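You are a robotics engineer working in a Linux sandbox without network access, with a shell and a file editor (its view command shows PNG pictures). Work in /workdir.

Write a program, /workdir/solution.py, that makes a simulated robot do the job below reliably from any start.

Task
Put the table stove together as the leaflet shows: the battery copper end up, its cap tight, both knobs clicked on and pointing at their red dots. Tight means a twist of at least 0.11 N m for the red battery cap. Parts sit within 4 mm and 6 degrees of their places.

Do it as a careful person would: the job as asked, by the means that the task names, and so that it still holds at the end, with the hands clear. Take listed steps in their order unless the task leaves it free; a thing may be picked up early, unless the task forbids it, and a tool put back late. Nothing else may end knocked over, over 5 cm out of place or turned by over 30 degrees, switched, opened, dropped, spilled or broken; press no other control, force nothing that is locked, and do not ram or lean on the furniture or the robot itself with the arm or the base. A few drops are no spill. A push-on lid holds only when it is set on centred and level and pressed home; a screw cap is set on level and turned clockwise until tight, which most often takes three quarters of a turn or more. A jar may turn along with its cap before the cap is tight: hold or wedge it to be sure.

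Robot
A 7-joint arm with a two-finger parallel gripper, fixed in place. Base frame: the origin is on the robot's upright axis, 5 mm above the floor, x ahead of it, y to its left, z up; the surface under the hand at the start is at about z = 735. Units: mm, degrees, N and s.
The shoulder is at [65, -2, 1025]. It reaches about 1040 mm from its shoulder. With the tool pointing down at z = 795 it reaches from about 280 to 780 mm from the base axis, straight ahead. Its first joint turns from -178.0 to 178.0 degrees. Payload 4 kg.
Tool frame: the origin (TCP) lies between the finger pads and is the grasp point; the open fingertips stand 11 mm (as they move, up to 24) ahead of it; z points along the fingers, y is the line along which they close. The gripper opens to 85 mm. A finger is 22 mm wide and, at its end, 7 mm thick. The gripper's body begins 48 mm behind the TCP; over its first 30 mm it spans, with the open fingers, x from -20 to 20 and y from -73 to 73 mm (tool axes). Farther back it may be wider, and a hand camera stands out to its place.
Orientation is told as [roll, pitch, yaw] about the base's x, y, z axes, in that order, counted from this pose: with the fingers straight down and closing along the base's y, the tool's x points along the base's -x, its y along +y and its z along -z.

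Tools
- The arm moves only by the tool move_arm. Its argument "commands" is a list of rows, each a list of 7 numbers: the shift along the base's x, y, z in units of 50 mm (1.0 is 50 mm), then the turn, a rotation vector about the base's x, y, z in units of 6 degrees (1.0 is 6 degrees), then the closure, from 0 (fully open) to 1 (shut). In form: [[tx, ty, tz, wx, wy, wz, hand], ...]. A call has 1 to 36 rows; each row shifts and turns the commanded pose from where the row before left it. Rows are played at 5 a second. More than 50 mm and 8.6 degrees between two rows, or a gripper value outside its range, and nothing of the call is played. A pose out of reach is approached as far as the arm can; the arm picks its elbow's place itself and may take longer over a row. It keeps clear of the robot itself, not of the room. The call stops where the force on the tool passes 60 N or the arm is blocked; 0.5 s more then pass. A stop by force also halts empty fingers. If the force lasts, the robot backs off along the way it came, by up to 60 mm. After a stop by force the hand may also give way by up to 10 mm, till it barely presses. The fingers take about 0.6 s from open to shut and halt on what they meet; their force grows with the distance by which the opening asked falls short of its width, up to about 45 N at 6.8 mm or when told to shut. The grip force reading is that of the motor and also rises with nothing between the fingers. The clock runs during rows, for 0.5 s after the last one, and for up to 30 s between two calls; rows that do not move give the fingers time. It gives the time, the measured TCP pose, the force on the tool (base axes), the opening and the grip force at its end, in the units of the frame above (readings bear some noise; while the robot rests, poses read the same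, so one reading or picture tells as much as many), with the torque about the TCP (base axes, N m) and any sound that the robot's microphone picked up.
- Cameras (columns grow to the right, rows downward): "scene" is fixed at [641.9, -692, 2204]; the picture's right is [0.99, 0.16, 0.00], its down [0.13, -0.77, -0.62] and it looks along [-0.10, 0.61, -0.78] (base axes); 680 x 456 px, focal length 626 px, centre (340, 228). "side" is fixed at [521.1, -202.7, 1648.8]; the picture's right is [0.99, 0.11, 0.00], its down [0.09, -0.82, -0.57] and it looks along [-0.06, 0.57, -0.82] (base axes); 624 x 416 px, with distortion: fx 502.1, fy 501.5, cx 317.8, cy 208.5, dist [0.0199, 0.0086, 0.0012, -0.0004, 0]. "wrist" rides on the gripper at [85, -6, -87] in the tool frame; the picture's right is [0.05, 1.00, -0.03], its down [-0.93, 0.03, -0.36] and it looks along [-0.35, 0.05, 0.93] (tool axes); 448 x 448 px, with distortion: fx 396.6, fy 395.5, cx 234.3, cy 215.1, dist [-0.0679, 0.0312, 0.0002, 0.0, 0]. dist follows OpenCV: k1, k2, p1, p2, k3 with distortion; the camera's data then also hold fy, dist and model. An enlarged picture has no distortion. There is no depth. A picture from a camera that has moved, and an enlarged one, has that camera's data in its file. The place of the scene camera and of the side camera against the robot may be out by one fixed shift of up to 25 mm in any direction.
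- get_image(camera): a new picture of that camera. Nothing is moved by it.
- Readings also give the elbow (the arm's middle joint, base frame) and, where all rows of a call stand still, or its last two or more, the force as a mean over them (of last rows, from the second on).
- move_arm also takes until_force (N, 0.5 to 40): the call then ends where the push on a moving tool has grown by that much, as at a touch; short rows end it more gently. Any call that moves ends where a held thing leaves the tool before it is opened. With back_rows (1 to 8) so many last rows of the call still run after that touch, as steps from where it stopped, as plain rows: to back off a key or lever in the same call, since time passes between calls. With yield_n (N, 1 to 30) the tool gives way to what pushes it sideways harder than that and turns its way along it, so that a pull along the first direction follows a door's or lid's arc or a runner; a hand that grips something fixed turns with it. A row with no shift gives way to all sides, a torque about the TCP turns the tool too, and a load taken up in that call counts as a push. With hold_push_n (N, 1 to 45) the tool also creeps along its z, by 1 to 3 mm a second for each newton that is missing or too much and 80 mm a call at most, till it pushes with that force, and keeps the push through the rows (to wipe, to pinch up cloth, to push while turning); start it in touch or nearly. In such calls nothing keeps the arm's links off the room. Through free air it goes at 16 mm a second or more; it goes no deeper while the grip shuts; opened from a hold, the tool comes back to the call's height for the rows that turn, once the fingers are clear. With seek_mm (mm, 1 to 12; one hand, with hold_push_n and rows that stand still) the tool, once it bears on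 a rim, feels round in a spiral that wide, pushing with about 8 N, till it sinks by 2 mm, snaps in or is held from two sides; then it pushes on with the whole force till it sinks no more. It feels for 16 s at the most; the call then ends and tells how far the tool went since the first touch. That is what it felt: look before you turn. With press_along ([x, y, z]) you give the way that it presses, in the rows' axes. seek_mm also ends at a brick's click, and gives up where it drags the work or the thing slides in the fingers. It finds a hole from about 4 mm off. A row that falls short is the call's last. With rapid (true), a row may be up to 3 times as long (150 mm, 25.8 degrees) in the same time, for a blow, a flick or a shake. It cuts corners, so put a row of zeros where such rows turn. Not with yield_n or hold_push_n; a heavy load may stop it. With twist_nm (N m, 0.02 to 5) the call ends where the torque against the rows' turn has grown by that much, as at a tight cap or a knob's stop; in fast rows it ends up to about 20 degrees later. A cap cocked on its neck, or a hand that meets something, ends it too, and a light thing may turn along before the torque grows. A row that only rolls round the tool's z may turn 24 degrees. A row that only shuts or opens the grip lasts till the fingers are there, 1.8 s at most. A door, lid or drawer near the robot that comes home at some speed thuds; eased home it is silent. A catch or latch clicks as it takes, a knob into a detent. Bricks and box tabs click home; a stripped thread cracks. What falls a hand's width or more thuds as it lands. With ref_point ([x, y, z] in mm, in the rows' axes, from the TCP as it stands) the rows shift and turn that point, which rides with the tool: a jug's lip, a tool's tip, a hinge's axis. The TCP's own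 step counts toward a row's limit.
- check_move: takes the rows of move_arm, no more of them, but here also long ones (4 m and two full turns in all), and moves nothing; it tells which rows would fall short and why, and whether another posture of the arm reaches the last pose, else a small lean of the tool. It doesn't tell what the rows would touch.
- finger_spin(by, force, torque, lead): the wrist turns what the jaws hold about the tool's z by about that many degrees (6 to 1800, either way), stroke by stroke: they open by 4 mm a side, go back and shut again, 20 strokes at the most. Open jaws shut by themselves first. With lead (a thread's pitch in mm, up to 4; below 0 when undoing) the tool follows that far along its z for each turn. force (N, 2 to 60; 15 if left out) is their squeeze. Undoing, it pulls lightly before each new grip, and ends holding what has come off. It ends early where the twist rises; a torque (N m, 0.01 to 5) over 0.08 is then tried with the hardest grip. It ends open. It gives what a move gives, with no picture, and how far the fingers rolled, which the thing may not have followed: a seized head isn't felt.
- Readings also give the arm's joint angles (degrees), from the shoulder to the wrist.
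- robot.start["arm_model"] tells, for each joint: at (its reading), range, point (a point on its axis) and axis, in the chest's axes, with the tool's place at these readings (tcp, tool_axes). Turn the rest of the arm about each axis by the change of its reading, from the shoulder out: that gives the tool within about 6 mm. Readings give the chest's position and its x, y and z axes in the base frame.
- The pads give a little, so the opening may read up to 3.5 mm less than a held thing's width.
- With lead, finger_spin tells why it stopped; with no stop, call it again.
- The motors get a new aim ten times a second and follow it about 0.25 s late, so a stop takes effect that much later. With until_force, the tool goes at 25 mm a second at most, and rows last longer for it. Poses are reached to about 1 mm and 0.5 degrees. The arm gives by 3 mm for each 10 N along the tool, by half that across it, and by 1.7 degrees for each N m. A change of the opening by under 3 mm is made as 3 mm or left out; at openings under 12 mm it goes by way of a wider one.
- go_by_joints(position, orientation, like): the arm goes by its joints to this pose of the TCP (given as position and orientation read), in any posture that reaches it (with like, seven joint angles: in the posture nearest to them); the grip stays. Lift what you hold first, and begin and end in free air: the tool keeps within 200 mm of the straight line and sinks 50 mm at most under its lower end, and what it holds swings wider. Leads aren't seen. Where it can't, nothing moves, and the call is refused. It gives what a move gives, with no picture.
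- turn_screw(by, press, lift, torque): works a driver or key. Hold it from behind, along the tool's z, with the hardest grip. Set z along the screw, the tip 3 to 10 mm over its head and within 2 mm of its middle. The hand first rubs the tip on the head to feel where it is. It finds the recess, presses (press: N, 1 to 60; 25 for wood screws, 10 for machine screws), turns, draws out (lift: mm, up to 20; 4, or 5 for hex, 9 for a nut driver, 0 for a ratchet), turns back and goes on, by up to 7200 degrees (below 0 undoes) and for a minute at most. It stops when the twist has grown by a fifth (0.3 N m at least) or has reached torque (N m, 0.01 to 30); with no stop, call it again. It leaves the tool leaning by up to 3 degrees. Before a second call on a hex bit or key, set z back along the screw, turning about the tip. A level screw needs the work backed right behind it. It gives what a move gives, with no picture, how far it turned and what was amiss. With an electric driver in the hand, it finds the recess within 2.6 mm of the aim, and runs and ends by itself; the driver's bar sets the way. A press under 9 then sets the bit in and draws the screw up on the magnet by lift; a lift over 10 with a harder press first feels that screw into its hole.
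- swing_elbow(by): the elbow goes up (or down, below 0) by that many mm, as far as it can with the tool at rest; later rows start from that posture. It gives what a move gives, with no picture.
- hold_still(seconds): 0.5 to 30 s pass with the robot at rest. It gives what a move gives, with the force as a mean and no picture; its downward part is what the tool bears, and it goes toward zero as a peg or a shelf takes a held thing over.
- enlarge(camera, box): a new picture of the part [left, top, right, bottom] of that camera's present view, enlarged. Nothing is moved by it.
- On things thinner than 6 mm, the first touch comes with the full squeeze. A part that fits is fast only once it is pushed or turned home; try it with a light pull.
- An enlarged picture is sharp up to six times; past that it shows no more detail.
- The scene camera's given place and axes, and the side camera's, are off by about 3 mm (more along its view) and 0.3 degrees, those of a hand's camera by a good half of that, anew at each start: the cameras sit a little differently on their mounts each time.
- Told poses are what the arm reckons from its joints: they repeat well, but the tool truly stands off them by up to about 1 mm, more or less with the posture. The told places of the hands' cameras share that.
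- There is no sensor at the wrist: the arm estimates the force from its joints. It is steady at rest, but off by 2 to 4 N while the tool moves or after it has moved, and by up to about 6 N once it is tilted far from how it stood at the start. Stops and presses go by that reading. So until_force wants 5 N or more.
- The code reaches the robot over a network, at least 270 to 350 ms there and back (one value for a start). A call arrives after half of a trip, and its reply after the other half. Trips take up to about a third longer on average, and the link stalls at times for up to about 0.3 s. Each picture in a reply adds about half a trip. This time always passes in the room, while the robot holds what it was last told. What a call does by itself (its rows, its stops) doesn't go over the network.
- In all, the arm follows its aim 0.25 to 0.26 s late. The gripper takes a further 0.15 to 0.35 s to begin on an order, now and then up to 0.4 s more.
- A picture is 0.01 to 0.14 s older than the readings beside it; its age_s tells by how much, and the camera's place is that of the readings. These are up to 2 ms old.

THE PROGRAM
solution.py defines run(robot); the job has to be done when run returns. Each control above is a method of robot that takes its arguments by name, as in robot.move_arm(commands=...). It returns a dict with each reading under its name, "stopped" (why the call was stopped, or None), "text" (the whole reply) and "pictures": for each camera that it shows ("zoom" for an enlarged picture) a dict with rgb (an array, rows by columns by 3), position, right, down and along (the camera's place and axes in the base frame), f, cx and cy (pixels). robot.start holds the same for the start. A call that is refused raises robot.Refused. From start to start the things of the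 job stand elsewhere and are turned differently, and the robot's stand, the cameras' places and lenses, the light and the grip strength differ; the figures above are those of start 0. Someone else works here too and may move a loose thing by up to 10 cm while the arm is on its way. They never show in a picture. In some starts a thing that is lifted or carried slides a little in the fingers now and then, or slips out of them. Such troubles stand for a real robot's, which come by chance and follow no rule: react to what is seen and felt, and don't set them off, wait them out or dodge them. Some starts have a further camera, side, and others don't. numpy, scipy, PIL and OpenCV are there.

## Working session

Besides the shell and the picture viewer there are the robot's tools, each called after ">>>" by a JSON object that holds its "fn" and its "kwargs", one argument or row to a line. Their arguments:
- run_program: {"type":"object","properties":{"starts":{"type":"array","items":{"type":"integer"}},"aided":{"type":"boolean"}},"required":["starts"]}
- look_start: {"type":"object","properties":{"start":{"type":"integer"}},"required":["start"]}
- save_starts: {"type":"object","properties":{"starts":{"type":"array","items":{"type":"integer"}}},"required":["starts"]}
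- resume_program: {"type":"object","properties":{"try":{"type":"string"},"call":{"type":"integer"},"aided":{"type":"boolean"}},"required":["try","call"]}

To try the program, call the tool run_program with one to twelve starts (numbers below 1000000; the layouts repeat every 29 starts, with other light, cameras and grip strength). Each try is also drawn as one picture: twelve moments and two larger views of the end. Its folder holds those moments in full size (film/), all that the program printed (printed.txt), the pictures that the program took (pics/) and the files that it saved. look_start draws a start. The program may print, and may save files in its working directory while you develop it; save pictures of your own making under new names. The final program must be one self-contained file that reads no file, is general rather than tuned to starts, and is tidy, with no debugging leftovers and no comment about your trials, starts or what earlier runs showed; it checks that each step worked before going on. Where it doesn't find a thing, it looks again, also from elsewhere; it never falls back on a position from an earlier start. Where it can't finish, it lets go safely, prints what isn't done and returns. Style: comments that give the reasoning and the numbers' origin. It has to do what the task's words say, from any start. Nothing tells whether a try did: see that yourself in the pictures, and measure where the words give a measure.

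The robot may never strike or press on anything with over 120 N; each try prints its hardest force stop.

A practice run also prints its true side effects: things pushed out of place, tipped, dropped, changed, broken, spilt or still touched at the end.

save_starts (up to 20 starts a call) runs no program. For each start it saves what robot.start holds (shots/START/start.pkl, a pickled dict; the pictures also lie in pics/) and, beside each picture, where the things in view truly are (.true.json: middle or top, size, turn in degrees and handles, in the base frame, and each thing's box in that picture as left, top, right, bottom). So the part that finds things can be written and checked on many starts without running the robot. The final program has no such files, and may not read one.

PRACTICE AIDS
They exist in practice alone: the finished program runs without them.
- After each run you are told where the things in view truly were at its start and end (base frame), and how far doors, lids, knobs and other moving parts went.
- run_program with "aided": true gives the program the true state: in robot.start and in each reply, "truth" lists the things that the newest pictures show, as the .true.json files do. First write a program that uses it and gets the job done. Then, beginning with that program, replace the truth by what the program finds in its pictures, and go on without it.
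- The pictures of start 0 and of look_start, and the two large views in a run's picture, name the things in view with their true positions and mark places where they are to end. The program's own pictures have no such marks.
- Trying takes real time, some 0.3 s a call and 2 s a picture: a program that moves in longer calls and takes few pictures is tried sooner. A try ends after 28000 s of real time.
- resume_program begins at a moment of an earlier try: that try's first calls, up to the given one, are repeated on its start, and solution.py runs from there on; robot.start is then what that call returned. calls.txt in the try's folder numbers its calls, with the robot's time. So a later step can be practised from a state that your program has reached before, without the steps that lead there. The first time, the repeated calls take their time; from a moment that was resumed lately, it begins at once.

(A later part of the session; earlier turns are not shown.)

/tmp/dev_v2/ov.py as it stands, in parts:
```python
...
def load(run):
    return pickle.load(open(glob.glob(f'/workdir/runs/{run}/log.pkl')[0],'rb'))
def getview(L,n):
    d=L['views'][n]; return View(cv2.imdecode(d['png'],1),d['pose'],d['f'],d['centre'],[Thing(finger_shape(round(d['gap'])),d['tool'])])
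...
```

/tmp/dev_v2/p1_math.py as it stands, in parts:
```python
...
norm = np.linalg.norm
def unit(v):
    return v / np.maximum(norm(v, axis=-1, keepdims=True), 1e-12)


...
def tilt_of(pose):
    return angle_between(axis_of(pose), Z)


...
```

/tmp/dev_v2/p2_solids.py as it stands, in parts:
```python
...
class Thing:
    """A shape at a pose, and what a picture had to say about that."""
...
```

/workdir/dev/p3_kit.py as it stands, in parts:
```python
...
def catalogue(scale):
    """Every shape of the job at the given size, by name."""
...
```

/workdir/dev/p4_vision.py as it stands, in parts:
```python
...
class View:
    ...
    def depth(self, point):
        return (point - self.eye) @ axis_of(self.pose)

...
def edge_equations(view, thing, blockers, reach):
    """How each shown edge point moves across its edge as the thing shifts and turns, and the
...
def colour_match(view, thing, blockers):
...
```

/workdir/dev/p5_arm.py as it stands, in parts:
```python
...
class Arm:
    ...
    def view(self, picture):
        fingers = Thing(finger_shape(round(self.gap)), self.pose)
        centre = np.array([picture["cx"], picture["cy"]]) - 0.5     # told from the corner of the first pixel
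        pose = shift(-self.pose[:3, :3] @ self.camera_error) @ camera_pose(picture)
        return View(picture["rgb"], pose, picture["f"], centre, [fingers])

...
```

```bash
cd /workdir/dev && cat p1_math.py p2_solids.py
```

```text
import contextlib
import functools
import itertools
from dataclasses import dataclass, replace

import cv2
import numpy as np
from numpy.lib.stride_tricks import sliding_window_view
from scipy.spatial import ConvexHull
from scipy.spatial.transform import Rotation

# ---------------------------------------------------------------- geometry
# Millimetres and degrees throughout; a pose is a 4 x 4 matrix.

X, Y, Z = np.eye(3)
norm = np.linalg.norm


def unit(v):
    return v / np.maximum(norm(v, axis=-1, keepdims=True), 1e-12)


def wrap(degrees):
    return (degrees + 180) % 360 - 180


def heading(v):
    return np.degrees(np.arctan2(v[1], v[0]))


def angle_between(a, b):
    return np.degrees(np.arccos(np.clip(unit(a) @ unit(b), -1, 1)))


def shift(v):
    pose = np.eye(4)
    pose[:3, 3] = v
    return pose


def turn(vector, about=(0, 0, 0)):
    """The turn by a rotation vector (degrees) about a point."""
    pose = np.eye(4)
    pose[:3, :3] = cv2.Rodrigues(np.radians(np.asarray(vector, float)))[0]
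    pose[:3, 3] = about - pose[:3, :3] @ about
    return pose


def turn_vector(pose):
    return Rotation.from_matrix(pose[:3, :3]).as_rotvec(degrees=True)


def swing(a, b, about=(0, 0, 0)):
    """The shortest turn that takes direction a to direction b."""
    axis = np.cross(a, b)
    if norm(axis) < 1e-9:
        axis = np.cross(a, X if abs(a[0]) < 0.9 else Y)
    return turn(unit(axis) * angle_between(a, b), about)


def inverse(pose):
    out = np.eye(4)
    out[:3, :3] = pose[:3, :3].T
    out[:3, 3] = -pose[:3, :3].T @ pose[:3, 3]
    return out


def apply(pose, points):
    return np.asarray(points, float) @ pose[:3, :3].T + pose[:3, 3]


def origin(pose):
    return pose[:3, 3]


def axis_of(pose):
    return pose[:3, 2]


def tilt_of(pose):
    return angle_between(axis_of(pose), Z)


def ramp(value, zero, one):
    return np.clip((value - zero) / (one - zero), 0, 1)


# ---------------------------------------------------------------- solids
# A solid tells which of its edges and surface spots face an eye, which
# points it hides from that eye, and how far points are from it.

DARK, BRASS, RED, GREY = range(4)
RAY_START = 0.25    # a sight line begins this far off its own surface


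class Lathe:
    """A solid of revolution. Its (r, z) outline runs anticlockwise; smooth corners show no edge."""

    def __init__(self, colour, outline, smooth=(), scale=1.0):
        self.colour = colour
        self.a = np.array(outline) * scale
        self.b = np.roll(self.a, -1, axis=0)
        self.normal = unit(self.b - self.a)[:, ::-1] * [1, -1]
        self.rims = np.array([p for k, p in enumerate(self.a) if p[0] > 0 and k not in smooth])
        self.faces = (self.a[:, 0] > 0) | (self.b[:, 0] > 0)

    @staticmethod
    def circles(rims, step):
        counts = np.maximum(2 * np.pi * rims[:, 0] / step, 8).astype(int)
        phi = np.concatenate([(np.arange(n) + 0.4 * k) * 2 * np.pi / n for k, n in enumerate(counts)])
        r, z = np.repeat(rims, counts, axis=0).T
        cos, sin = np.cos(phi), np.sin(phi)
        return np.c_[r * cos, r * sin, z], np.c_[-sin, cos, 0 * z]

    def edges(self, eye, step):
        """Points and tangents on the rims, and on the flanks where sight lines graze."""
        points, tangents = ([part] for part in self.circles(self.rims, step))
        off_axis, towards = np.hypot(*eye[:2]), np.arctan2(eye[1], eye[0])
        for a, b, (nr, nz) in zip(self.a[self.faces], self.b[self.faces], self.normal[self.faces]):
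            count, graze = int(norm(b - a) / step), nr * a[0] - nz * (eye[2] - a[1])
            if count and abs(graze) < abs(nr) * off_axis:
                for phi in towards + np.array([-1, 1]) * np.arccos(graze / (nr * off_axis)):
                    plane = np.array([[np.cos(phi), np.sin(phi), 0], Z])
                    points.append((a + np.outer((np.arange(count) + 0.5) / count, b - a)) @ plane)
                    tangents.append(np.tile(unit(b - a) @ plane, (count, 1)))
        return np.vstack(points), np.vstack(tangents)

    def spots(self, step):
        broad = self.faces & (norm(self.b - self.a, axis=1) > 2.2)
        a, b = self.a[broad], self.b[broad]
        centroid = (a[:, :1] + 2 * b[:, :1]) / (3 * (a + b)[:, :1])
        return self.circles(a + centroid * (b - a), step)[0]

    def hides(self, eye, points):
        p, d = points.T, unit(eye - points).T
        a, b, normal = (v[self.faces].T[:, :, None] for v in (self.a, self.b, self.normal))
        # Each face lies on nr * r + nz * z = const: a quadratic along the sight line.
        k0, k1 = normal[0] * a[0] + normal[1] * (a[1] - p[2]), -normal[1] * d[2]
        qa = normal[0] ** 2 * (d[0] ** 2 + d[1] ** 2) - k1 ** 2
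        qb = normal[0] ** 2 * (p[0] * d[0] + p[1] * d[1]) - k0 * k1
        qc = normal[0] ** 2 * (p[0] ** 2 + p[1] ** 2) - k0 ** 2
        square = qb ** 2 - qa * qc
        hidden = np.zeros(len(points), bool)
        for sign in (-1, 1):
            t = (sign * np.sqrt(np.maximum(square, 0)) - qb) / np.where(qa == 0, 1e-12, qa)
            r, z = np.hypot(p[0] + t * d[0], p[1] + t * d[1]) - a[0], p[2] + t * d[2] - a[1]
            along = (r * (b[0] - a[0]) + z * (b[1] - a[1])) / ((b - a) ** 2).sum(0)
            on_face = (abs(r * normal[0] + z * normal[1]) < 1e-3) & (along > 0) & (along < 1)
            hidden |= (on_face & (t > RAY_START)).any(0)
        return hidden

    def distance(self, points):
        offset = np.c_[norm(points[:, :2], axis=1), points[:, 2]][:, None] - self.a[self.faces]
        side = (self.b - self.a)[self.faces]
        along = np.clip((offset * side).sum(-1) / (side ** 2).sum(-1), 0, 1)
        nearest = norm(offset - along[..., None] * side, axis=-1).min(1)
        # Inside, a line drawn outwards crosses the outline an odd number of times.
        level = (offset[..., 1] > 0) != (offset[..., 1] > side[:, 1])
        outwards = (offset * self.normal[self.faces]).sum(-1) * side[:, 1] < 0
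        return np.where((level & outwards).sum(1) % 2, -nearest, nearest)


class Box:
    """A cuboid between two corners, turned about the z axis."""

    def __init__(self, colour, low, high, yaw=0, scale=1.0):
        self.colour = colour
        self.low, self.high = np.minimum(low, high) * scale, np.maximum(low, high) * scale
        self.axes = turn(Z * yaw)[:3, :3]

    def _ticks(self, axis, step):
        count = int(round((self.high - self.low)[axis] / step))
        return self.low[axis] + (np.arange(count) + 0.5) / max(count, 1) * (self.high - self.low)[axis]

    def _grid(self, step, running):
        lines = [self._ticks(k, step) if k in running else (self.low[k], self.high[k]) for k in range(3)]
        return np.stack(np.meshgrid(*lines), -1).reshape(-1, 3) @ self.axes.T

    def edges(self, eye, step):
        points = [self._grid(step, [k]) for k in range(3)]
        return np.vstack(points), np.repeat(self.axes.T, [len(p) for p in points], axis=0)

    def spots(self, step):
        return np.vstack([self._grid(step, pair) for pair in ((0, 1), (0, 2), (1, 2))])

    def corners(self):
        return self._grid(1, [])

    def hides(self, eye, points):
        p, d = points @ self.axes, unit(eye - points) @ self.axes
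        d = np.where(d == 0, 1e-12, d)
        t0, t1 = (self.low - p) / d, (self.high - p) / d
        enter, leave = np.minimum(t0, t1).max(1), np.maximum(t0, t1).min(1)
        return (leave > np.maximum(enter, 0) + RAY_START) & (enter < norm(eye - points, axis=1))

    def distance(self, points):
        p = points @ self.axes
        beyond = np.maximum(self.low - p, p - self.high)
        return norm(np.maximum(beyond, 0), axis=-1) + np.minimum(beyond.max(-1), 0)


class Shape:
    """A rigid thing made of solids, with the origin under its middle when upright.

    period is the turn about z after which it looks the same; 0 means round."""

    def __init__(self, name, solids, period=0):
        self.name, self.solids, self.period = name, solids, period
        self.outline = np.vstack([s.edges(1e4 * Z, 2.0)[0] for s in solids])
        self.radius = norm(self.outline[:, :2], axis=1).max()
        self.height = self.outline[:, 2].max()
        self.middle = Z * (self.outline[:, 2].min() + self.height) / 2
        self.extent = norm(self.outline - self.middle, axis=1).max()
        spots = [s.spots(self.extent / 5) for s in solids]
        self.spots = np.vstack(spots)
        self.colours = np.repeat([s.colour for s in solids], [len(p) for p in spots])
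        self._aspects = {}

    def hides(self, eye, points):
        return np.any([s.hides(eye, points) for s in self.solids], axis=0)

    def edges(self, eye, step):
        points, tangents = map(np.vstack, zip(*(s.edges(eye, step) for s in self.solids)))
        shown = ~self.hides(eye, points)
        return points[shown], tangents[shown]

    def aspect(self, eye):
        """A sparse sample of the edges and spots that show; shared by sight lines within 4 degrees."""
        key = tuple(np.round(unit(eye - self.middle) * 8))
        if key not in self._aspects:
            eye = self.middle + 350 * unit(np.array(key))
            points, tangents = self.edges(eye, self.extent / 9)
            few = np.linspace(0, len(points) - 1, min(len(points), 110)).astype(int)
            shown = np.flatnonzero(~self.hides(eye, self.spots))
            shown = shown[np.linspace(0, len(shown) - 1, min(len(shown), 30)).astype(int)]
            self._aspects[key] = points[few], tangents[few], self.spots[shown], self.colours[shown]
        return self._aspects[key]


@dataclass(eq=False)
class Thing:
    """A shape at a pose, and what a picture had to say about that."""

    shape: Shape
    pose: np.ndarray
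    quality: float = 0.0    # how well its edges matched
    seen: float = 1.0       # how much of it was in view
    coloured: float = 1.0   # how well its colours matched
    points: int = 0         # how many edge points were compared

    @property
    def middle(self):
        return apply(self.pose, self.shape.middle)

    @property
    def outline(self):
        return apply(self.pose, self.shape.outline)

    @property
    def foot(self):
        return self.outline[:, 2].min()

    def moved(self, motion):
        return replace(self, pose=motion @ self.pose)

    def hides(self, eye, points):
        back = inverse(self.pose)
        return self.shape.hides(apply(back, eye), apply(back, points))

    def distance(self, points, far=25.0):
        """From each point to the surface, negative inside; anything beyond far counts as far."""
        result = np.full(len(points), far)
        near = norm(points - self.middle, axis=1) < self.shape.extent + far
        if near.any():
            local = apply(inverse(self.pose), points[near])
            result[near] = np.min([s.distance(local) for s in self.shape.solids], axis=0)
        return np.minimum(result, far)
```

```bash
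cd /workdir/dev && cat p3_kit.py p5_arm.py
```

```text
# ---------------------------------------------------------------- the stove and its parts
# Dimensions are measured from close pictures of a middle-sized stove. A real
# one is a few percent larger or smaller, all of its parts by the same factor.

BURNER_X, BURNER_Y = 74.1, 28.5     # stove frame: origin amid the top, y away from the knobs
SPINDLE_X, SPINDLE_Y = 44.5, -81.6  # each red dot lies straight along +y from its spindle
WELL_X, WELL_Y = 118.7, -74.0
BODY_HEIGHT = 59.0
MAT_HEIGHT = 9.7                    # the draining boards on which most parts lie


def catalogue(scale):
    """Every shape of the job at the given size, by name."""
    def lathe(colour, *outline, smooth=()):
        return Lathe(colour, outline, smooth, scale)

    def box(colour, low, high, yaw=0):
        return Box(colour, low, high, yaw, scale)

    def peg(colour, r, low, high, chamfer):
        return lathe(colour, (0, low), (r, low), (r, high - chamfer), (r - chamfer, high), (0, high))

    def rod(colour, r, low, high):
        return lathe(colour, (0, low), (r, low), (r, high), (0, high))

    shapes = [
        Shape("body", [box(GREY, (-153, -113, -BODY_HEIGHT), (153, 113, 0)),
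                       box(BRASS, (153, 45, -55), (165, 70, -30))], 360),
        Shape("boss", [peg(GREY, 19, 0, 9.5, 1.9), peg(BRASS, 7.6, 9.5, 20.9, 1.9)]),
        Shape("spindle", [peg(BRASS, 2.85, 0, 11, 0.95)]),
        Shape("well", [lathe(DARK, (8.5, 0), (10.3, 0), (10.3, 11.5), (8.5, 11.5), smooth=[0])]),
        Shape("drip bowl", [lathe(GREY, (20.1, 0), (44.8, 0), (49.05, 14.2), (46.5, 14.2),
                                  (40.9, 2.8), (20.1, 2.8))]),
        # The leaflet's view from above has the prongs on the stove's diagonals.
        Shape("pot stand", [lathe(DARK, (51.3, 0), (58.9, 0), (58.9, 8), (51.3, 8))]
              + [box(DARK, (inner, -2.4, low), (58.8, 2.4, high), yaw) for yaw in (45, 135, 225, 315)
                 for inner, low, high in ((52.2, 8, 55.3), (19.3, 46.5, 55.3))], 90),
        # The white pointer lies along +y. The bar's rounded edges show a little inside its true size.
        Shape("knob", [lathe(DARK, (3.4, 0), (16.25, 0), (16.25, 9.95), (14.27, 12.25), (0, 12.25), (0, 11), (3.4, 11),
                             smooth=[6]),
                       box(DARK, (-5.5, -14.3, 12.25), (5.5, 14.3, 23.4)),
                       box(GREY, (-1.58, 1.77, 24.39), (1.58, 13.5, 24.4))], 360),
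        Shape("battery", [rod(DARK, 6.66, 0, 32.3), rod(BRASS, 6.66, 32.3, 46.4), rod(GREY, 2.5, 46.4, 48)]),
        Shape("battery cap", [lathe(RED, (11, 0), (14.58, 0), (14.58, 16.9), (14.24, 16.9), (14.24, 18.95),
                                    (12.35, 20.9), (0, 20.9), (0, 17.5), (11, 17.5), smooth=[3, 8])]),
    ]
    for size, r in (("large", 26.65), ("small", 20.95)):
        step, bore = r - 7.1, r - 6.45
        shapes += [
            Shape(f"{size} burner head", [lathe(GREY, (8.2, 0), (r, 0), (r, 13), (r - 0.6, 13.6), (step, 13.6),
                                                (step, 17.2), (step - 1.2, 18.4), (8.2, 18.4))]),
            Shape(f"{size} flame ring", [lathe(BRASS, (bore, 0), (r, 0), (r, 10.8), (r - 0.6, 11.4), (bore, 11.4))]),
            Shape(f"{size} burner lid", [lathe(DARK, (0, 0), (step, 0), (step, 6.1), (r + 0.75, 6.1),
                                               (r + 0.75, 12.65), (r - 0.3, 13.7), (0, 13.7), smooth=[5])]),
        ]
    return {shape.name: shape for shape in shapes}


@dataclass
class Hold:
    """A way to grip a part."""

    tool: np.ndarray    # the tool's axes at the middle of the contact, in the part's frame
    width: float
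    bite: float         # how far the fingertips may reach past that middle
    period: int = 15    # the hold recurs this often round the part
    cost: float = 0.0


def holds(shape, scale):
    def across(z, bite, cost=0.0):
        return Hold(shift(z * scale * Z) @ DOWN, 2 * shape.radius, bite, cost=cost)

    # The bowl is too wide for the jaws and is taken by its wall, which slants by 22.5 degrees.
    wall = shift(scale * np.array([0, 46.3, 10.5])) @ turn(-22.5 * X) @ DOWN
    prong = turn(45 * Z) @ shift(scale * np.array([49, 0, 47])) @ DOWN
    bar = shift(18 * scale * Z) @ turn(90 * Z) @ DOWN
    return {
        "bowl": [Hold(wall @ turn(roll * Z), 3.5, 5) for roll in (0, 180)],
        # With the stand's middle on the camera's side, all of it shows while it is held.
        "stand": [Hold(prong, 5, 12, 90), Hold(prong @ turn(180 * Z), 5, 12, 90, cost=1.5)],
        "head": [across(7, 4.5)],
        "ring": [across(6, 3.5)],
        "lid": [across(9.5, 4)],
        "knob": [Hold(bar, 11.1 * scale, 4, 180), across(6, 3.5, cost=1.5)],
        "battery": [across(41, 5)],
        "cap": [across(12, 5), across(15.5, 3.5, cost=1.5)],
    }[shape.name.split()[-1]]


@dataclass(frozen=True)
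class Seat:
    """A place on the stove for one shape."""

    name: str
    x: float
    y: float
    z: float = 0.0
    mate: "Seat" = None     # what the part is centred on
    entry: float = 0.0      # how far above its place the part first meets that mate
    proud: float = 0.0      # how far above its place the hand can set it down without force


def burner(size, x):
    boss = Seat("boss", x, BURNER_Y)
    bowl = Seat("drip bowl", x, BURNER_Y, 0, boss, 9.5)
    head = Seat(f"{size} burner head", x, BURNER_Y, 9.5, boss, 11.4)
    ring = Seat(f"{size} flame ring", x, BURNER_Y, 23.1, head, 4.8)
    lid = Seat(f"{size} burner lid", x, BURNER_Y, 28.4, ring, 6.1)
    return [boss, bowl, head, ring, lid, Seat("pot stand", x, BURNER_Y, 0, bowl, 14.2)]


BURNERS = burner("large", -BURNER_X), burner("small", BURNER_X)
WELL = Seat("well", WELL_X, WELL_Y)
KNOBS = [Seat("knob", x, SPINDLE_Y, 1, Seat("spindle", x, SPINDLE_Y), 10, 2) for x in (-SPINDLE_X, SPINDLE_X)]
BATTERY = Seat("battery", WELL_X, WELL_Y, -29, WELL, 40.5, 7)   # the fingers end at the rim; it slides home
CAP = Seat("battery cap", WELL_X, WELL_Y, 2.1, WELL, 17, 7)     # the thread draws it home
BARE_STOVE = [Seat("body", 0, 0), WELL, *(stack[0] for stack in BURNERS), *(knob.mate for knob in KNOBS)]
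# The leaflet's order: bowls, heads, rings, lids and stands in pairs, then knobs, battery and cap.
STEPS = [*itertools.chain(*zip(BURNERS[0][1:], BURNERS[1][1:])), *KNOBS, BATTERY, CAP]


# ---------------------------------------------------------------- the hand

FULL_GAP = 85.0


def fingertip(gap):
    """How far the tips stand ahead of the TCP: 11 mm open, 24 shut, on the arc of a 57.5 mm link."""
    return np.sqrt(57.5 ** 2 - (gap / 2 - 5.5) ** 2) - 33.2


@functools.cache
def hand_shape(gap):
    """The hand as boxes in the tool frame, the two pads and their backs first."""
    tip, half = fingertip(gap), gap / 2
    boxes = [((-wide, side * inner, tip - back), (wide, side * outer, tip - front))
             for wide, inner, outer, back, front in (
                 (11, half, half + 7, 38, 0), (9, half + 7, half + 13, 38, 5),
                 (14, half, half + 27, 55, 35), (20, 0, 56 + gap / 5, 115, 55))
             for side in (-1, 1)]
    boxes += [((-42, -45, -330), (42, 45, -85)),    # palm and wrist
              ((-60, -18, -118), (-36, 18, -72)),   # cable box
              ((55, -22, -125), (100, 22, -70)),    # camera
              ((36, -46, -170), (74, 46, -125))]    # the wrist's own camera housing
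    return Shape("hand", [Box(DARK, *corners) for corners in boxes], 360)


@functools.cache
def hand_corners(gap):
    return np.vstack([box.corners() for box in hand_shape(gap).solids])


def hand_room(pose, gap, thing):
    """The distance between the hand and the thing, up to 25 mm."""
    hand = Thing(hand_shape(round(gap)), pose)
    return min(hand.distance(thing.outline[::2]).min(), thing.distance(apply(pose, hand_corners(round(gap)))).min())


def pad_shape(gap):
    """The two pads as they look, each a rubber skin on a metal plate."""
    tip, half = fingertip(gap), gap / 2
    layers = [Box(DARK, (-10.5, side * (half + inner), tip - 38.2), (11.1, side * (half + outer), tip - short))
              for side in (-1, 1) for inner, outer, short in ((-0.2, 1.4, 2.5), (1.4, 6.5, 4.3))]
    return Shape("pads", layers, 360)


def footprint_shape(gap):
    """What lies right ahead of the two fingertips."""
    tip, half = fingertip(gap), gap / 2
    return Shape("footprint", [Box(DARK, (-7, side * half, tip), (7, side * (half + 7), tip + 10))
                               for side in (-1, 1)], 360)


@functools.cache
def finger_shape(gap):
    """What of the hand its own camera can see."""
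    return Shape("fingers", hand_shape(gap).solids[:8], 360)


# ---------------------------------------------------------------- the arm

DOWN = np.diag([-1.0, 1, -1, 1])    # the tool's axes at orientation [0, 0, 0]
ROW_MM, ROW_DEGREES = 45.0, 8.0     # just inside what move_arm allows for a row
TOUCH = 7.0                         # N; the force reading wanders by up to 4 N in motion


class Trouble(Exception):
    """Something went wrong that a fresh look and another attempt may mend."""


class Arm:
    """Moves the tool by poses, and takes pictures with the wrist camera."""

    def __init__(self, robot):
        self.robot = robot
        self.read(robot.start)
        self.aim = self.pose    # what the next row starts from; a tool in contact stands off it
        self.opening = FULL_GAP
        self.heard = ""
        model, wrist = robot.start["arm_model"], robot.start["pictures"]["wrist"]
        joints = np.array([*model["point"], model["tcp"]])
        self.shoulder = robot.start["chest position"] + joints[0] * [1, 1, 0]
        self.upper_arm, self.forearm, self.hand_length = norm(np.diff(joints[1::2], axis=0), axis=1)
        self.span = self.upper_arm + self.forearm - 6   # keeps the elbow bent by 15 degrees
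        self.mount = inverse(self.pose) @ camera_pose(wrist)
        self.f, self.centre = wrist["f"], np.array([wrist["cx"], wrist["cy"]])
        self.frame = len(wrist["rgb"])
        self.camera_error = np.zeros(3)     # told place less true place, in the tool's axes

    def read(self, reply):
        self.pose = shift(reply["position"])
        self.pose[:3, :3] = Rotation.from_euler("xyz", reply["orientation"], degrees=True).as_matrix()
        self.pose = self.pose @ DOWN
        self.gap, self.joints = reply["finger_gap"], reply["joint angles"]

    def call(self, control, **arguments):
        try:
            reply = getattr(self.robot, control)(**arguments)
        except self.robot.Refused as refusal:
            raise Trouble(f"{control} was refused ({refusal})") from None
        if "position" in reply:
            self.read(reply)
        self.heard += f" {reply.get('heard', '')}"
        return reply

    def posture(self, pose):
        """With the elbow up: the wrist as seen from the shoulder, and the last two joints' angles."""
        wrist = origin(pose) - self.hand_length * axis_of(pose) - self.shoulder
        length = min(norm(wrist), self.span)
        ahead = unit(wrist)
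        cosine = min((self.forearm ** 2 + length ** 2 - self.upper_arm ** 2) / (2 * self.forearm * length), 1)
        forearm = cosine * ahead - np.sqrt(max(1 - cosine ** 2, 0)) * unit(Z - ahead[2] * ahead)
        x, y, z = forearm @ pose[:3, :3]
        return wrist, heading((z, np.hypot(x, y))), heading((x, y))

    def strain(self, pose):
        """0 for an easy pose, about 1 near a limit of the arm, infinite beyond it."""
        wrist, bend, roll = self.posture(pose)
        # The joints end at 117 and 175 degrees; a straight wrist is singular; the pedestal is in the way within 230 mm.
        margins = np.array([(self.span - norm(wrist)) / 12, (norm(wrist[:2]) - 230) / 60,
                            (113 - bend) / 10, (bend - 12) / 15, (168 - abs(roll)) / 20])
        return np.inf if margins.min() < 0 else float((ramp(margins, 1, 0) ** 2).sum())

    def drawn_in(self, pose):
        """The pose, shifted towards the shoulder as far as the arm's length demands."""
        wrist = self.posture(pose)[0]
        excess = norm(wrist[:2]) - np.sqrt(self.span ** 2 - wrist[2] ** 2)
        return shift(-max(excess, 0) * unit(wrist * [1, 1, 0])) @ pose

    def way(self, start, goal, step=ROW_MM):
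        """Poses a row apart on the straight way. The hand rolls round the side that the last joint allows."""
        offset = origin(goal) - origin(start)
        lean = turn_vector(swing(axis_of(start), axis_of(goal)))

        def poses(roll):
            count = int(max(norm(offset) / step, np.hypot(norm(lean), roll) / ROW_DEGREES)) + 1
            return [shift(s * offset) @ turn(s * lean, origin(start)) @ start @ turn(s * roll * Z)
                    for s in np.linspace(0, 1, count + 1)]

        short = turn_vector(inverse(turn(lean) @ start) @ goal)[2]
        last_joint = np.unwrap([self.posture(pose)[2] for pose in poses(short)], period=360)
        return poses(short + 360 * round(last_joint[-1] / 360))[1:]

    def move(self, *goals, step=ROW_MM, pause=1, **options):
        """Through the goals in straight legs, then some still rows to settle. Ends at any stop."""
        path = [self.aim]
        for goal in goals:
            path += self.way(path[-1], goal, step)
        path += path[-1:] * pause
        rows = [[*(origin(b) - origin(a)) / 50, *turn_vector(b @ inverse(a)) / 6, 1 - self.opening / FULL_GAP]
                for a, b in itertools.pairwise(path)]
        for first in range(0, len(rows), 36):
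            reply = self.call("move_arm", commands=np.array(rows[first:first + 36]).tolist(), **options)
            self.aim = self.pose if reply["stopped"] else path[:first + 37][-1]
            if reply["stopped"]:
                break
        return reply

    def go(self, *goals, **options):
        """A move through free air, which nothing should stop."""
        # A held push leaves the robot's own aim deeper than it tells, so the next move ends short.
        for legs in (goals, goals[-1:]):
            if stopped := self.move(*legs, **options)["stopped"]:
                raise Trouble(f"the arm {stopped}")
            self.aim = self.pose
            if norm(origin(self.pose) - origin(goals[-1])) < 8:
                return
        raise Trouble("the arm can't reach its goal")

    def set_opening(self, opening):
        self.opening = float(np.clip(opening, 0, FULL_GAP))
        return self.move()

    def picture(self, corner, side):
        box = [int(v) for v in (*corner, *np.add(corner, side))]
        return self.call("enlarge", camera="wrist", box=box)["pictures"]["zoom"]

    def view(self, picture):
        fingers = Thing(finger_shape(round(self.gap)), self.pose)
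        centre = np.array([picture["cx"], picture["cy"]]) - 0.5     # told from the corner of the first pixel
        pose = shift(-self.pose[:3, :3] @ self.camera_error) @ camera_pose(picture)
        return View(picture["rgb"], pose, picture["f"], centre, [fingers])

    def calibrate(self):
        """The camera sits up to some 6 mm off its told place. Where it sees the pads tells by how much."""
        self.set_opening(45)
        pads = Thing(pad_shape(self.gap), self.pose)
        view = self.look(pads.outline, 6)
        view.hand = []
        starts = [pads.moved(shift(self.pose[:3, :3] @ offset)) for offset in itertools.product((-3, 3), repeat=3)]
        seen = max((fit(view, start, 4, 0.2) for start in starts), key=lambda found: found.quality)
        if seen.quality > 0.5:
            self.camera_error += (seen.middle - pads.middle) @ self.pose[:3, :3]

    def look(self, points, margin):
        """The view from here, enlarged so that it just holds the points with a margin in mm."""
        local = apply(inverse(self.pose @ self.mount), points)
        pixels = local[:, :2] / local[:, 2:] * self.f + self.centre
        low, high = np.clip([pixels.min(0), pixels.max(0)], 0, self.frame)
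        side = int(np.clip((high - low).max() + 2 * margin * self.f / local[:, 2].mean(), self.frame / 6, self.frame))
        return self.view(self.picture(np.clip((low + high - side) // 2, 0, self.frame - side), side))

    def panorama(self):
        """The whole view from here at twice the sharpness, joined from four quarters."""
        side = self.frame // 2 + 8
        corners = itertools.product((0, self.frame - side), repeat=2)
        return self.view(joined([self.picture(corner, side) for corner in corners]))

    def aimed(self, point, distance, attitude):
        """The tool pose with that attitude whose camera looks at the point from that far."""
        camera = attitude @ self.mount
        return shift(point - distance * axis_of(camera) - origin(camera)) @ attitude
```

```bash
cd /workdir/dev && cat hooks.py off.py build.sh tr.sh show.sh mv.py; ls ../runs | tail -30
```

```text
# ======================= DEV HOOKS
import pickle, sys, time, traceback
np.set_printoptions(precision=1, suppress=True, linewidth=200)
_LOG = dict(views=[], fits=[], calls=[]); _S = dict(n=0, truth=[], depth=0, t=0)
_NAME = {'iron pot stand': 'pot stand', 'stove knob': 'knob', 'red battery cap': 'battery cap'}
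_call = Arm.call
def _hcall(self, control, **a):
    _S['n'] += 1
    p0 = self.pose
    r = _call(self, control, **a)
    _LOG['calls'].append((_S['n'], control, a, p0, self.pose, self.gap))
    if r.get('truth'): _S['truth'] = r['truth']
    if control != 'enlarge':
        _S['t'] = r.get('time_s', 0)
        extra = {k: v for k, v in r.items() if k not in _KEYS and 'allow' not in k and 'stopped' not in k and k != 'mean force'}
        opts = {k: v for k, v in a.items() if k != 'commands'}
        print(f"   #{_S['n']} {r.get('time_s')} {control[:6]} n{len(a.get('commands', []))} {opts or ''} p{r.get('position')} o{r.get('orientation')} F{r.get('force')} T{r.get('torque')} g{r.get('finger_gap')}/{r.get('gripper_force')} j{np.round(self.joints).astype(int)[[2, 5, 6]]} {r['stopped'] or ''} {extra or ''}")
    return r
_KEYS = ['stopped', 'text', 'time_s', 'position', 'orientation', 'force', 'torque', 'finger_gap', 'gripper_force', 'joint angles', 'elbow', 'chest position', 'chest axes', 'pictures', 'arm_model', 'truth']
Arm.call = _hcall
_view = Arm.view
def _hview(self, picture):
    v = _view(self, picture); v.no = len(_LOG['views'])
    _LOG['views'].append(dict(png=cv2.imencode('.png', v.rgb)[1], pose=v.pose, f=v.f, centre=v.centre, tool=self.pose, gap=self.gap, call=_S['n'], truth=_S['truth']))
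    if globals().get('CAPTRUTH'): print('  cap', [(x['centre'], x['yaw']) for x in _S['truth'] if x['name'] in ('red battery cap', 'table stove')])
    return v
Arm.view = _hview
def _say(tag, view, prior, t):
    tr = [x for x in _S['truth'] if _NAME.get(x['name'], x['name']) == t.shape.name]
    e = ''
    if tr:
        x = min(tr, key=lambda x: norm(t.middle - x['centre'])); e = f"err{t.middle - x['centre']} truetilt {x['tilt']}"
    d = '' if prior is None else f"d{t.middle - prior.middle} {turn_vector(t.pose @ inverse(prior.pose))}"
    print(f"  v{view.no} {tag} {t.shape.name} q{t.quality:.2f} s{t.seen:.2f} c{t.coloured:.1f} at{t.middle} tilt {tilt_of(t.pose):.1f} {d} {e}")
    _LOG['fits'].append(dict(view=view.no, tag=tag, name=t.shape.name, pose=t.pose, prior=None if prior is None else prior.pose, q=t.quality, h=t.shape.height))
_fit = fit
def fit(view, thing, *a, **k):
    t = _fit(view, thing, *a, **k)
    f = sys._getframe(1)
    while f.f_code.co_name.startswith('<') or f.f_code.co_name == 'refind': f = f.f_back
    if not _S['depth'] and f.f_code.co_name not in ('find_stove', 'calibrate'): _say(f.f_code.co_name, view, thing, t)
    return t
_search = search
def search(view, *a, **k):
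    _S['depth'] += 1
    try: found = _search(view, *a, **k)
    finally: _S['depth'] -= 1
    if view.size[0] < 500:
        for t in found[:2]: _say('search', view, None, t)
    return found
def _wrap(cls, name, after=None):
    if not hasattr(cls, name): return
    f = getattr(cls, name)
    def g(self, *a, **k):
        t0 = time.process_time()
        print(f"> {name}", *[getattr(x, 'name', '') for x in a[:1]], f"#{_S['n']}")
        r = f(self, *a, **k)
        if after: after(self, r, time.process_time() - t0, *a)
        return r
    setattr(cls, name, g)
_wrap(Table, 'find_stove', lambda s, r, t, *a: print('  stove', origin(s.stove), round(heading(s.stove[:, 0]), 1), f'{t:.1f}s'))
_wrap(Table, 'measure_stove', lambda s, r, t, *a: print('  stove', origin(s.stove), round(heading(s.stove[:, 0]), 1), 'scale %.4f level %.1f' % (s.scale, s.level), [x for x in _S['truth'] if x['name'] == 'table stove']))
_wrap(Table, 'list_parts', lambda s, r, t, *a: print(f'  {len(s.loose)} parts {t:.1f}s', [(x.shape.name, x.middle.round().tolist(), round(float(x.quality), 2), round(tilt_of(x.pose))) for x in s.loose]))
_wrap(Fitter, 'plan', lambda s, r, t, part, *a: print(f'  plan {t:.1f}s', r and ('cost %.2f' % r[0].cost, 'width %.1f' % r[0].width, 'lean pick %.0f drop %.0f' % (180 - tilt_of(part.pose @ r[0].tool), 180 - tilt_of(r[1] @ r[0].tool)), origin(r[0].tool))))
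for _n in ('do', 'set_aside', 'screw_tight'): _wrap(Fitter, _n)
_wrap(Arm, 'calibrate', lambda s, r, t: print('  calib', s.camera_error))
_wrap(Table, 'find_leaflet', lambda s, r, t: (_LOG.update(leaflet=s.leaflet and (s.leaflet.pose, s.leaflet.shape.solids[0].low, s.leaflet.shape.solids[0].high)), print('  leaflet', s.leaflet and (s.leaflet.middle, s.leaflet.shape.solids[0].high - s.leaflet.shape.solids[0].low))))
_run = run
def run(robot):
    try:
        globals().get('experiment', _run)(robot)
    except Exception:
        print(traceback.format_exc())
    _LOG['truth'] = _S['truth']; _LOG['truth0'] = robot.start.get('truth')
    pickle.dump(_LOG, open('log.pkl', 'wb'))
    print(' ' * 2700 + '\n', f"END calls {_S['n']} t {_S['t']} cpu {time.process_time():.0f} mem {__import__('resource').getrusage(0).ru_maxrss//1024}")
from s1 import *
import re
def setup(run):
    L,F=offline(run); t=F.table
    m=re.findall(r'stove \[([^\]]*)\] (\S+) scale ([\d.]+) level ([\d.]+)',open(f'/workdir/runs/{run}/printed.txt').read())[0]
    t.scale=float(m[2]); t.kit=catalogue(t.scale); t.level=float(m[3]); t.stove=shift(list(map(float,m[0].split())))@turn(Z*float(m[1]))
    if L.get('leaflet'): p,lo,hi=L['leaflet']; t.leaflet=Thing(Shape('leaflet',[Box(GREY,lo,hi)],360),p)
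    return L,F,t
#!/bin/bash
# build.sh [final | experiment file]
cd /workdir/dev
cat p[0-9]_*.py > ../solution.py
if [ "$1" != final ]; then cat hooks.py $1 >> ../solution.py; fi
python3 -m py_compile ../solution.py && wc -l ../solution.py
#!/bin/bash
# tr.sh run-number [max lines]: troubles per start
for d in /workdir/runs/$1_*; do echo "== $(basename $d) $(tail -1 $d/printed.txt | tr -s ' ')"; awk '/^   #/{n=$1} /^[A-Za-z]/{print n, $0}' $d/printed.txt | cut -c1-140 | head -${2:-8}; done
#!/bin/bash
# show.sh run-glob [grep pattern]
sed -e "s/stopped in row \([0-9]*\): the force on the tool changed.*/STOP\1/" -e "s/{'mean force': \[[^]]*\]}//" -e "s/{'until_force': 7.0}/UF/" -e 's/move_a //' -e 's/, / /g' /workdir/runs/$1/printed.txt | grep -E "${2:-.}" | cut -c1-${3:-170}
# mv.py run:view[r] ... -> /tmp/ov.png
from ov import *
ims=[];C={}
for a in sys.argv[1:]:
    r,n=a.split(':'); L=C.get(r) or C.setdefault(r,load(r+'/../'+r if 0 else r))
    for m in n.split(','):
        k=int(m.rstrip('r')); v=getview(L,k); im=draw(v,[] if m[-1]=='r' else getfits(L,k),k=448/v.size[0]); im=cv2.resize(im,(448,448))
        cv2.putText(im,r[4:]+' '+m,(5,18),0,.6,(0,255,0),2); ims.append(im)
mont(ims,'/tmp/ov.png',min(3,len(ims)) if len(ims) not in(4,7,8) else 4,1)
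014_start5
014_start6
015_start13
015_start16
015_start17
015_start22
015_start27
015_start3
015_start4
015_start6
016_start0
016_start1
016_start10
016_start13
016_start16
016_start17
016_start3
016_start4
016_start5
016_start7
016_start8
016_start9
017_start0
017_start1
017_start13
017_start16
017_start17
017_start3
017_start4
017_start9
```

```bash
cd /workdir/dev && cat s1.py ov.py b2.py lib.py; ./tr.sh 017 12
```

```text
from lf import *
def offline(run):
    L=load(run); s=int(run.split('start')[1])
    class R: pass
    r=R(); r.start=pickle.load(open(f'/workdir/shots/{s if s<32 else s%29}/start.pkl','rb'))
    F=Fitter(r); F.table.travel=lambda *a:None
    return L,F
if __name__=='__main__':
  ims=[]
  for run in sys.argv[1:]:
    L,F=offline(run); t=F.table; V=[getview(L,n) for n in (0,1)]; it=iter(V); F.arm.panorama=lambda:next(it)
    t0=time.time(); b=t.find_leaflet()[0]; x=leaflet(L)
    print(run,'%.1fs'%(time.time()-t0),b.shape.solids[0].high-b.shape.solids[0].low,b.outline[:,2].min().round(),b.outline[:,2].max().round(),'tilt %.0f'%tilt_of(b.pose))
    ims.append(draw(V[0],[b],k=.5))
  mont(ims,'/tmp/ov.png',4,1)
# ov.py run views... -> /tmp/ov.png   (overlay of last fit per shape; suffix r = raw)
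from lib import *
def load(run):
    return pickle.load(open(glob.glob(f'/workdir/runs/{run}/log.pkl')[0],'rb'))
def getview(L,n):
    d=L['views'][n]; return View(cv2.imdecode(d['png'],1),d['pose'],d['f'],d['centre'],[Thing(finger_shape(round(d['gap'])),d['tool'])])
def getfits(L,n):
    c1=catalogue(1.); out={}
    for f in L['fits']:
        if f['view']==n and (f['tag']!='search' or f['name'] not in out): out[f['name']]=Thing(catalogue(f['h']/c1[f['name']].height)[f['name']],f['pose'],f['q'])
    return list(out.values())
if __name__=='__main__':
    L=load(sys.argv[1]); ims=[]
    for a in sys.argv[2:]:
        n=int(a.rstrip('r')); v=getview(L,n); im=draw(v,[] if a[-1]=='r' else getfits(L,n),k=1 if len(sys.argv)>4 or v.size[0]>500 else 1.5)
        cv2.putText(im,a,(5,18),0,.6,(0,255,0),2); ims.append(im)
    mont(ims,'/tmp/ov.png',min(3,len(ims)) if len(ims)!=4 else 2,1)
from s1 import *
ims=[]
for run in sys.argv[1:]:
    L=load(run); st=L['truth0'][0]; sc=st['size'][0]/304; kit=catalogue(sc); lev=st['foot_top_z'][0]
    body=Thing(kit['body'],shift([*st['centre'][:2],lev+59*sc])@turn(Z*st['yaw']))
    for f in L['fits']:
        if f['tag']=='pick' and f['q']>.45:
            p=Thing(kit[f['name']],f['pose'])
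            if p.foot<lev+5 and 'stand' not in f['name']:
                v=getview(L,f['view']-2); t0=time.time()
                v.hand=[Thing(finger_shape(round(L['views'][f['view']-2]['gap'])),L['views'][f['view']-2]['tool'])]
                E=ledge_beside(v,p,9.7*sc,[body]); print(run,f['name'],E and E.quality,round(time.time()-t0,2))
                ims.append(draw(v,[E] if E else [],k=.7,step=2,label=False))
mont(ims,'/tmp/ov.png',5,1)
import glob,pickle,sys,time,json
sys.path.insert(0,'/workdir/dev')
from mont import mont
for _f in sorted(glob.glob('/workdir/dev/p[0-9]_*.py')): exec(compile(open(_f).read(),_f,'exec'))
np.set_printoptions(precision=2,suppress=True,linewidth=200)
def mkview(p,hand=()): return View(p['rgb'],camera_pose(p),p['f'],(p['cx']-.5,p['cy']-.5),hand)
def draw(v,things,k=2,gam=.6,step=None,blockers=(),label=True):
    im=cv2.resize((255*(v.rgb[:,:,::-1]/255.)**gam).astype(np.uint8),None,fx=k,fy=k,interpolation=cv2.INTER_CUBIC)
    for t in things:
        P=apply(t.pose,t.shape.edges(apply(inverse(t.pose),v.eye),step or 5*v.depth(t.middle)/v.f/k*1.5)[0]); P=P[v.shows(P,blockers)]
        for u in v.project(P): cv2.circle(im,tuple(int(round(x*16)) for x in (u+.5)*k-.5),14,(255,0,255),-1,cv2.LINE_AA,4)
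        if label: cv2.putText(im,'%s %.2f'%(t.shape.name[:1]+t.shape.name.split()[-1],t.quality),tuple(int(x) for x in np.clip(v.project(t.middle)*k,15,v.size*k-15)),0,.5,(0,255,255),1)
    return im
def stitch(tiles,hand=()):
    f=tiles[0]['f']; lo=np.min([-np.array([t['cx'],t['cy']])/t['f'] for t in tiles],0); hi=np.max([(448-np.array([t['cx'],t['cy']]))/t['f'] for t in tiles],0)
    size=((hi-lo)*f).astype(int); c=-lo*f-.5; out=np.zeros((size[1],size[0],3),np.uint8)
    for t in tiles:
        k=f/t['f']; M=np.array([[k,0,c[0]-k*(t['cx']-.5)],[0,k,c[1]-k*(t['cy']-.5)]])
        cv2.warpAffine(t['rgb'],M,tuple(size),out,cv2.INTER_LINEAR,cv2.BORDER_TRANSPARENT)
    return View(out,camera_pose(tiles[-1]),f,c,hand)
NAME={'iron pot stand':'pot stand','stove knob':'knob','red battery cap':'battery cap'}
== 017_start0  END calls 387 t 739.0 cpu 58 mem 350
#66 drip bowl: the fingers missed the drip bowl
#385 The stove is put together.
== 017_start1  END calls 433 t 774.2 cpu 51 mem 350
#150 small flame ring: the fingers missed the small flame ring
#431 The stove is put together.
== 017_start13  END calls 470 t 891.5 cpu 227 mem 351
#87 large burner head: the large burner head wasn't found
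#145 small burner head: the small burner head is no longer where it was
#302 knob: the hand can't get at the knob
#468 The stove is put together.
== 017_start16  END calls 411 t 757.3 cpu 72 mem 352
#262 knob: the knob is no longer where it was
#409 The stove is put together.
== 017_start17  END calls 454 t 873.4 cpu 169 mem 351
#229 knob: the fingers missed the knob
#306 battery: the battery wasn't found
#452 The stove is put together.
== 017_start3  END calls 407 t 764.5 cpu 59 mem 352
#405 The stove is put together.
== 017_start4  END calls 407 t 769.7 cpu 72 mem 352
#43 drip bowl: the drip bowl is no longer where it was
#51 drip bowl: the drip bowl is no longer where it was
#405 The stove is put together.
== 017_start9  END calls 397 t 753.0 cpu 58 mem 352
#395 The stove is put together.
```

```bash
cd /workdir/dev && cp -r /workdir/dev /tmp/dev_v3 && export OMP_NUM_THREADS=1 OPENBLAS_NUM_THREADS=1 && cat > q1.py <<'EOF'
from s1 import *
import scipy.linalg as sl
def metrics(view,thing):
    sharp = 0.1 + 0.6 * view.depth(thing.middle) / view.f
    eq=edge_equations(view,thing,(),3*sharp)
    if eq is None: return None
    slopes,offsets,strengths,seen=eq
    votes=(strengths*np.maximum(1-(offsets/(2.5*sharp))**2,0)**2).max(1)
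    n=unit(slopes[:,:3]@view.pose[:3,:2])
    w=sl.eigh((n.T*votes)@n,n.T@n+1e-6*np.eye(2))[0]
    return votes.mean(),w[0],seen,colour_match(view,thing,())
rows=[]
c1=catalogue(1.)
for d in sorted(glob.glob('/workdir/runs/01[4-7]_*/log.pkl')):
    run=d.split('/')[-2]; L=load(run); V={}; K={}
    for f in L['fits']:
        n=f['view']
        if n not in V: V={n:getview(L,n)}
        sc=round(f['h']/c1[f['name']].height,3); kit=K.get(sc) or K.setdefault(sc,catalogue(sc))
        t=Thing(kit[f['name']],f['pose'])
        tr=[x for x in L['views'][n]['truth'] if NAME.get(x['name'],x['name'])==f['name']]
        err=min([norm((t.middle-x['centre'])) for x in tr]+[999])
        m=metrics(V[n],t)
        if m: rows.append((run,n,f['tag'],f['name'],f['q'],err,tilt_of(t.pose),V[n].depth(t.middle)/V[n].f,*m))
pickle.dump(rows,open('/tmp/q1.pkl','wb')); print(len(rows))
EOF
time python3 q1.py; cat > q2.py <<'EOF'
import pickle,numpy as np
R=pickle.load(open('/tmp/q1.pkl','rb'))
ramp=lambda v,a,b:np.clip((v-a)/(b-a),0,1)
print('false, standing>.35')
for r in R:
    run,n,tag,name,q,err,tilt,g,m,w,seen,c=r
    if name in('boss','well','spindle'): continue
    if err>22 and q*c*ramp(seen,.1,.8)>.35: print(run,n,tag,name,'q%.2f err%.0f tilt%.0f g%.2f m%.2f w%.2f s%.2f c%.1f'%r[4:])
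for tag in sorted({r[2] for r in R}):
    a=np.array([r[9]/r[8] for r in R if r[2]==tag and (r[5]<10 or r[3] in('boss','well','spindle')) and r[4]>.42]); print(tag,len(a),np.percentile(a,[0,1,5,25,50]).round(2))
EOF
python3 q2.py
```

```text
Traceback (most recent call last):
  File "/workdir/dev/q1.py", line 19, in <module>
    sc=round(f['h']/c1[f['name']].height,3); kit=K.get(sc) or K.setdefault(sc,catalogue(sc))
                    ~~^^^^^^^^^^^
KeyError: 'pads'

real	0m12.222s
user	0m11.803s
sys	0m0.281s
Traceback (most recent call last):
  File "/workdir/dev/q2.py", line 2, in <module>
    R=pickle.load(open('/tmp/q1.pkl','rb'))
                  ~~~~^^^^^^^^^^^^^^^^^^^^
FileNotFoundError: [Errno 2] No such file or directory: '/tmp/q1.pkl'
```

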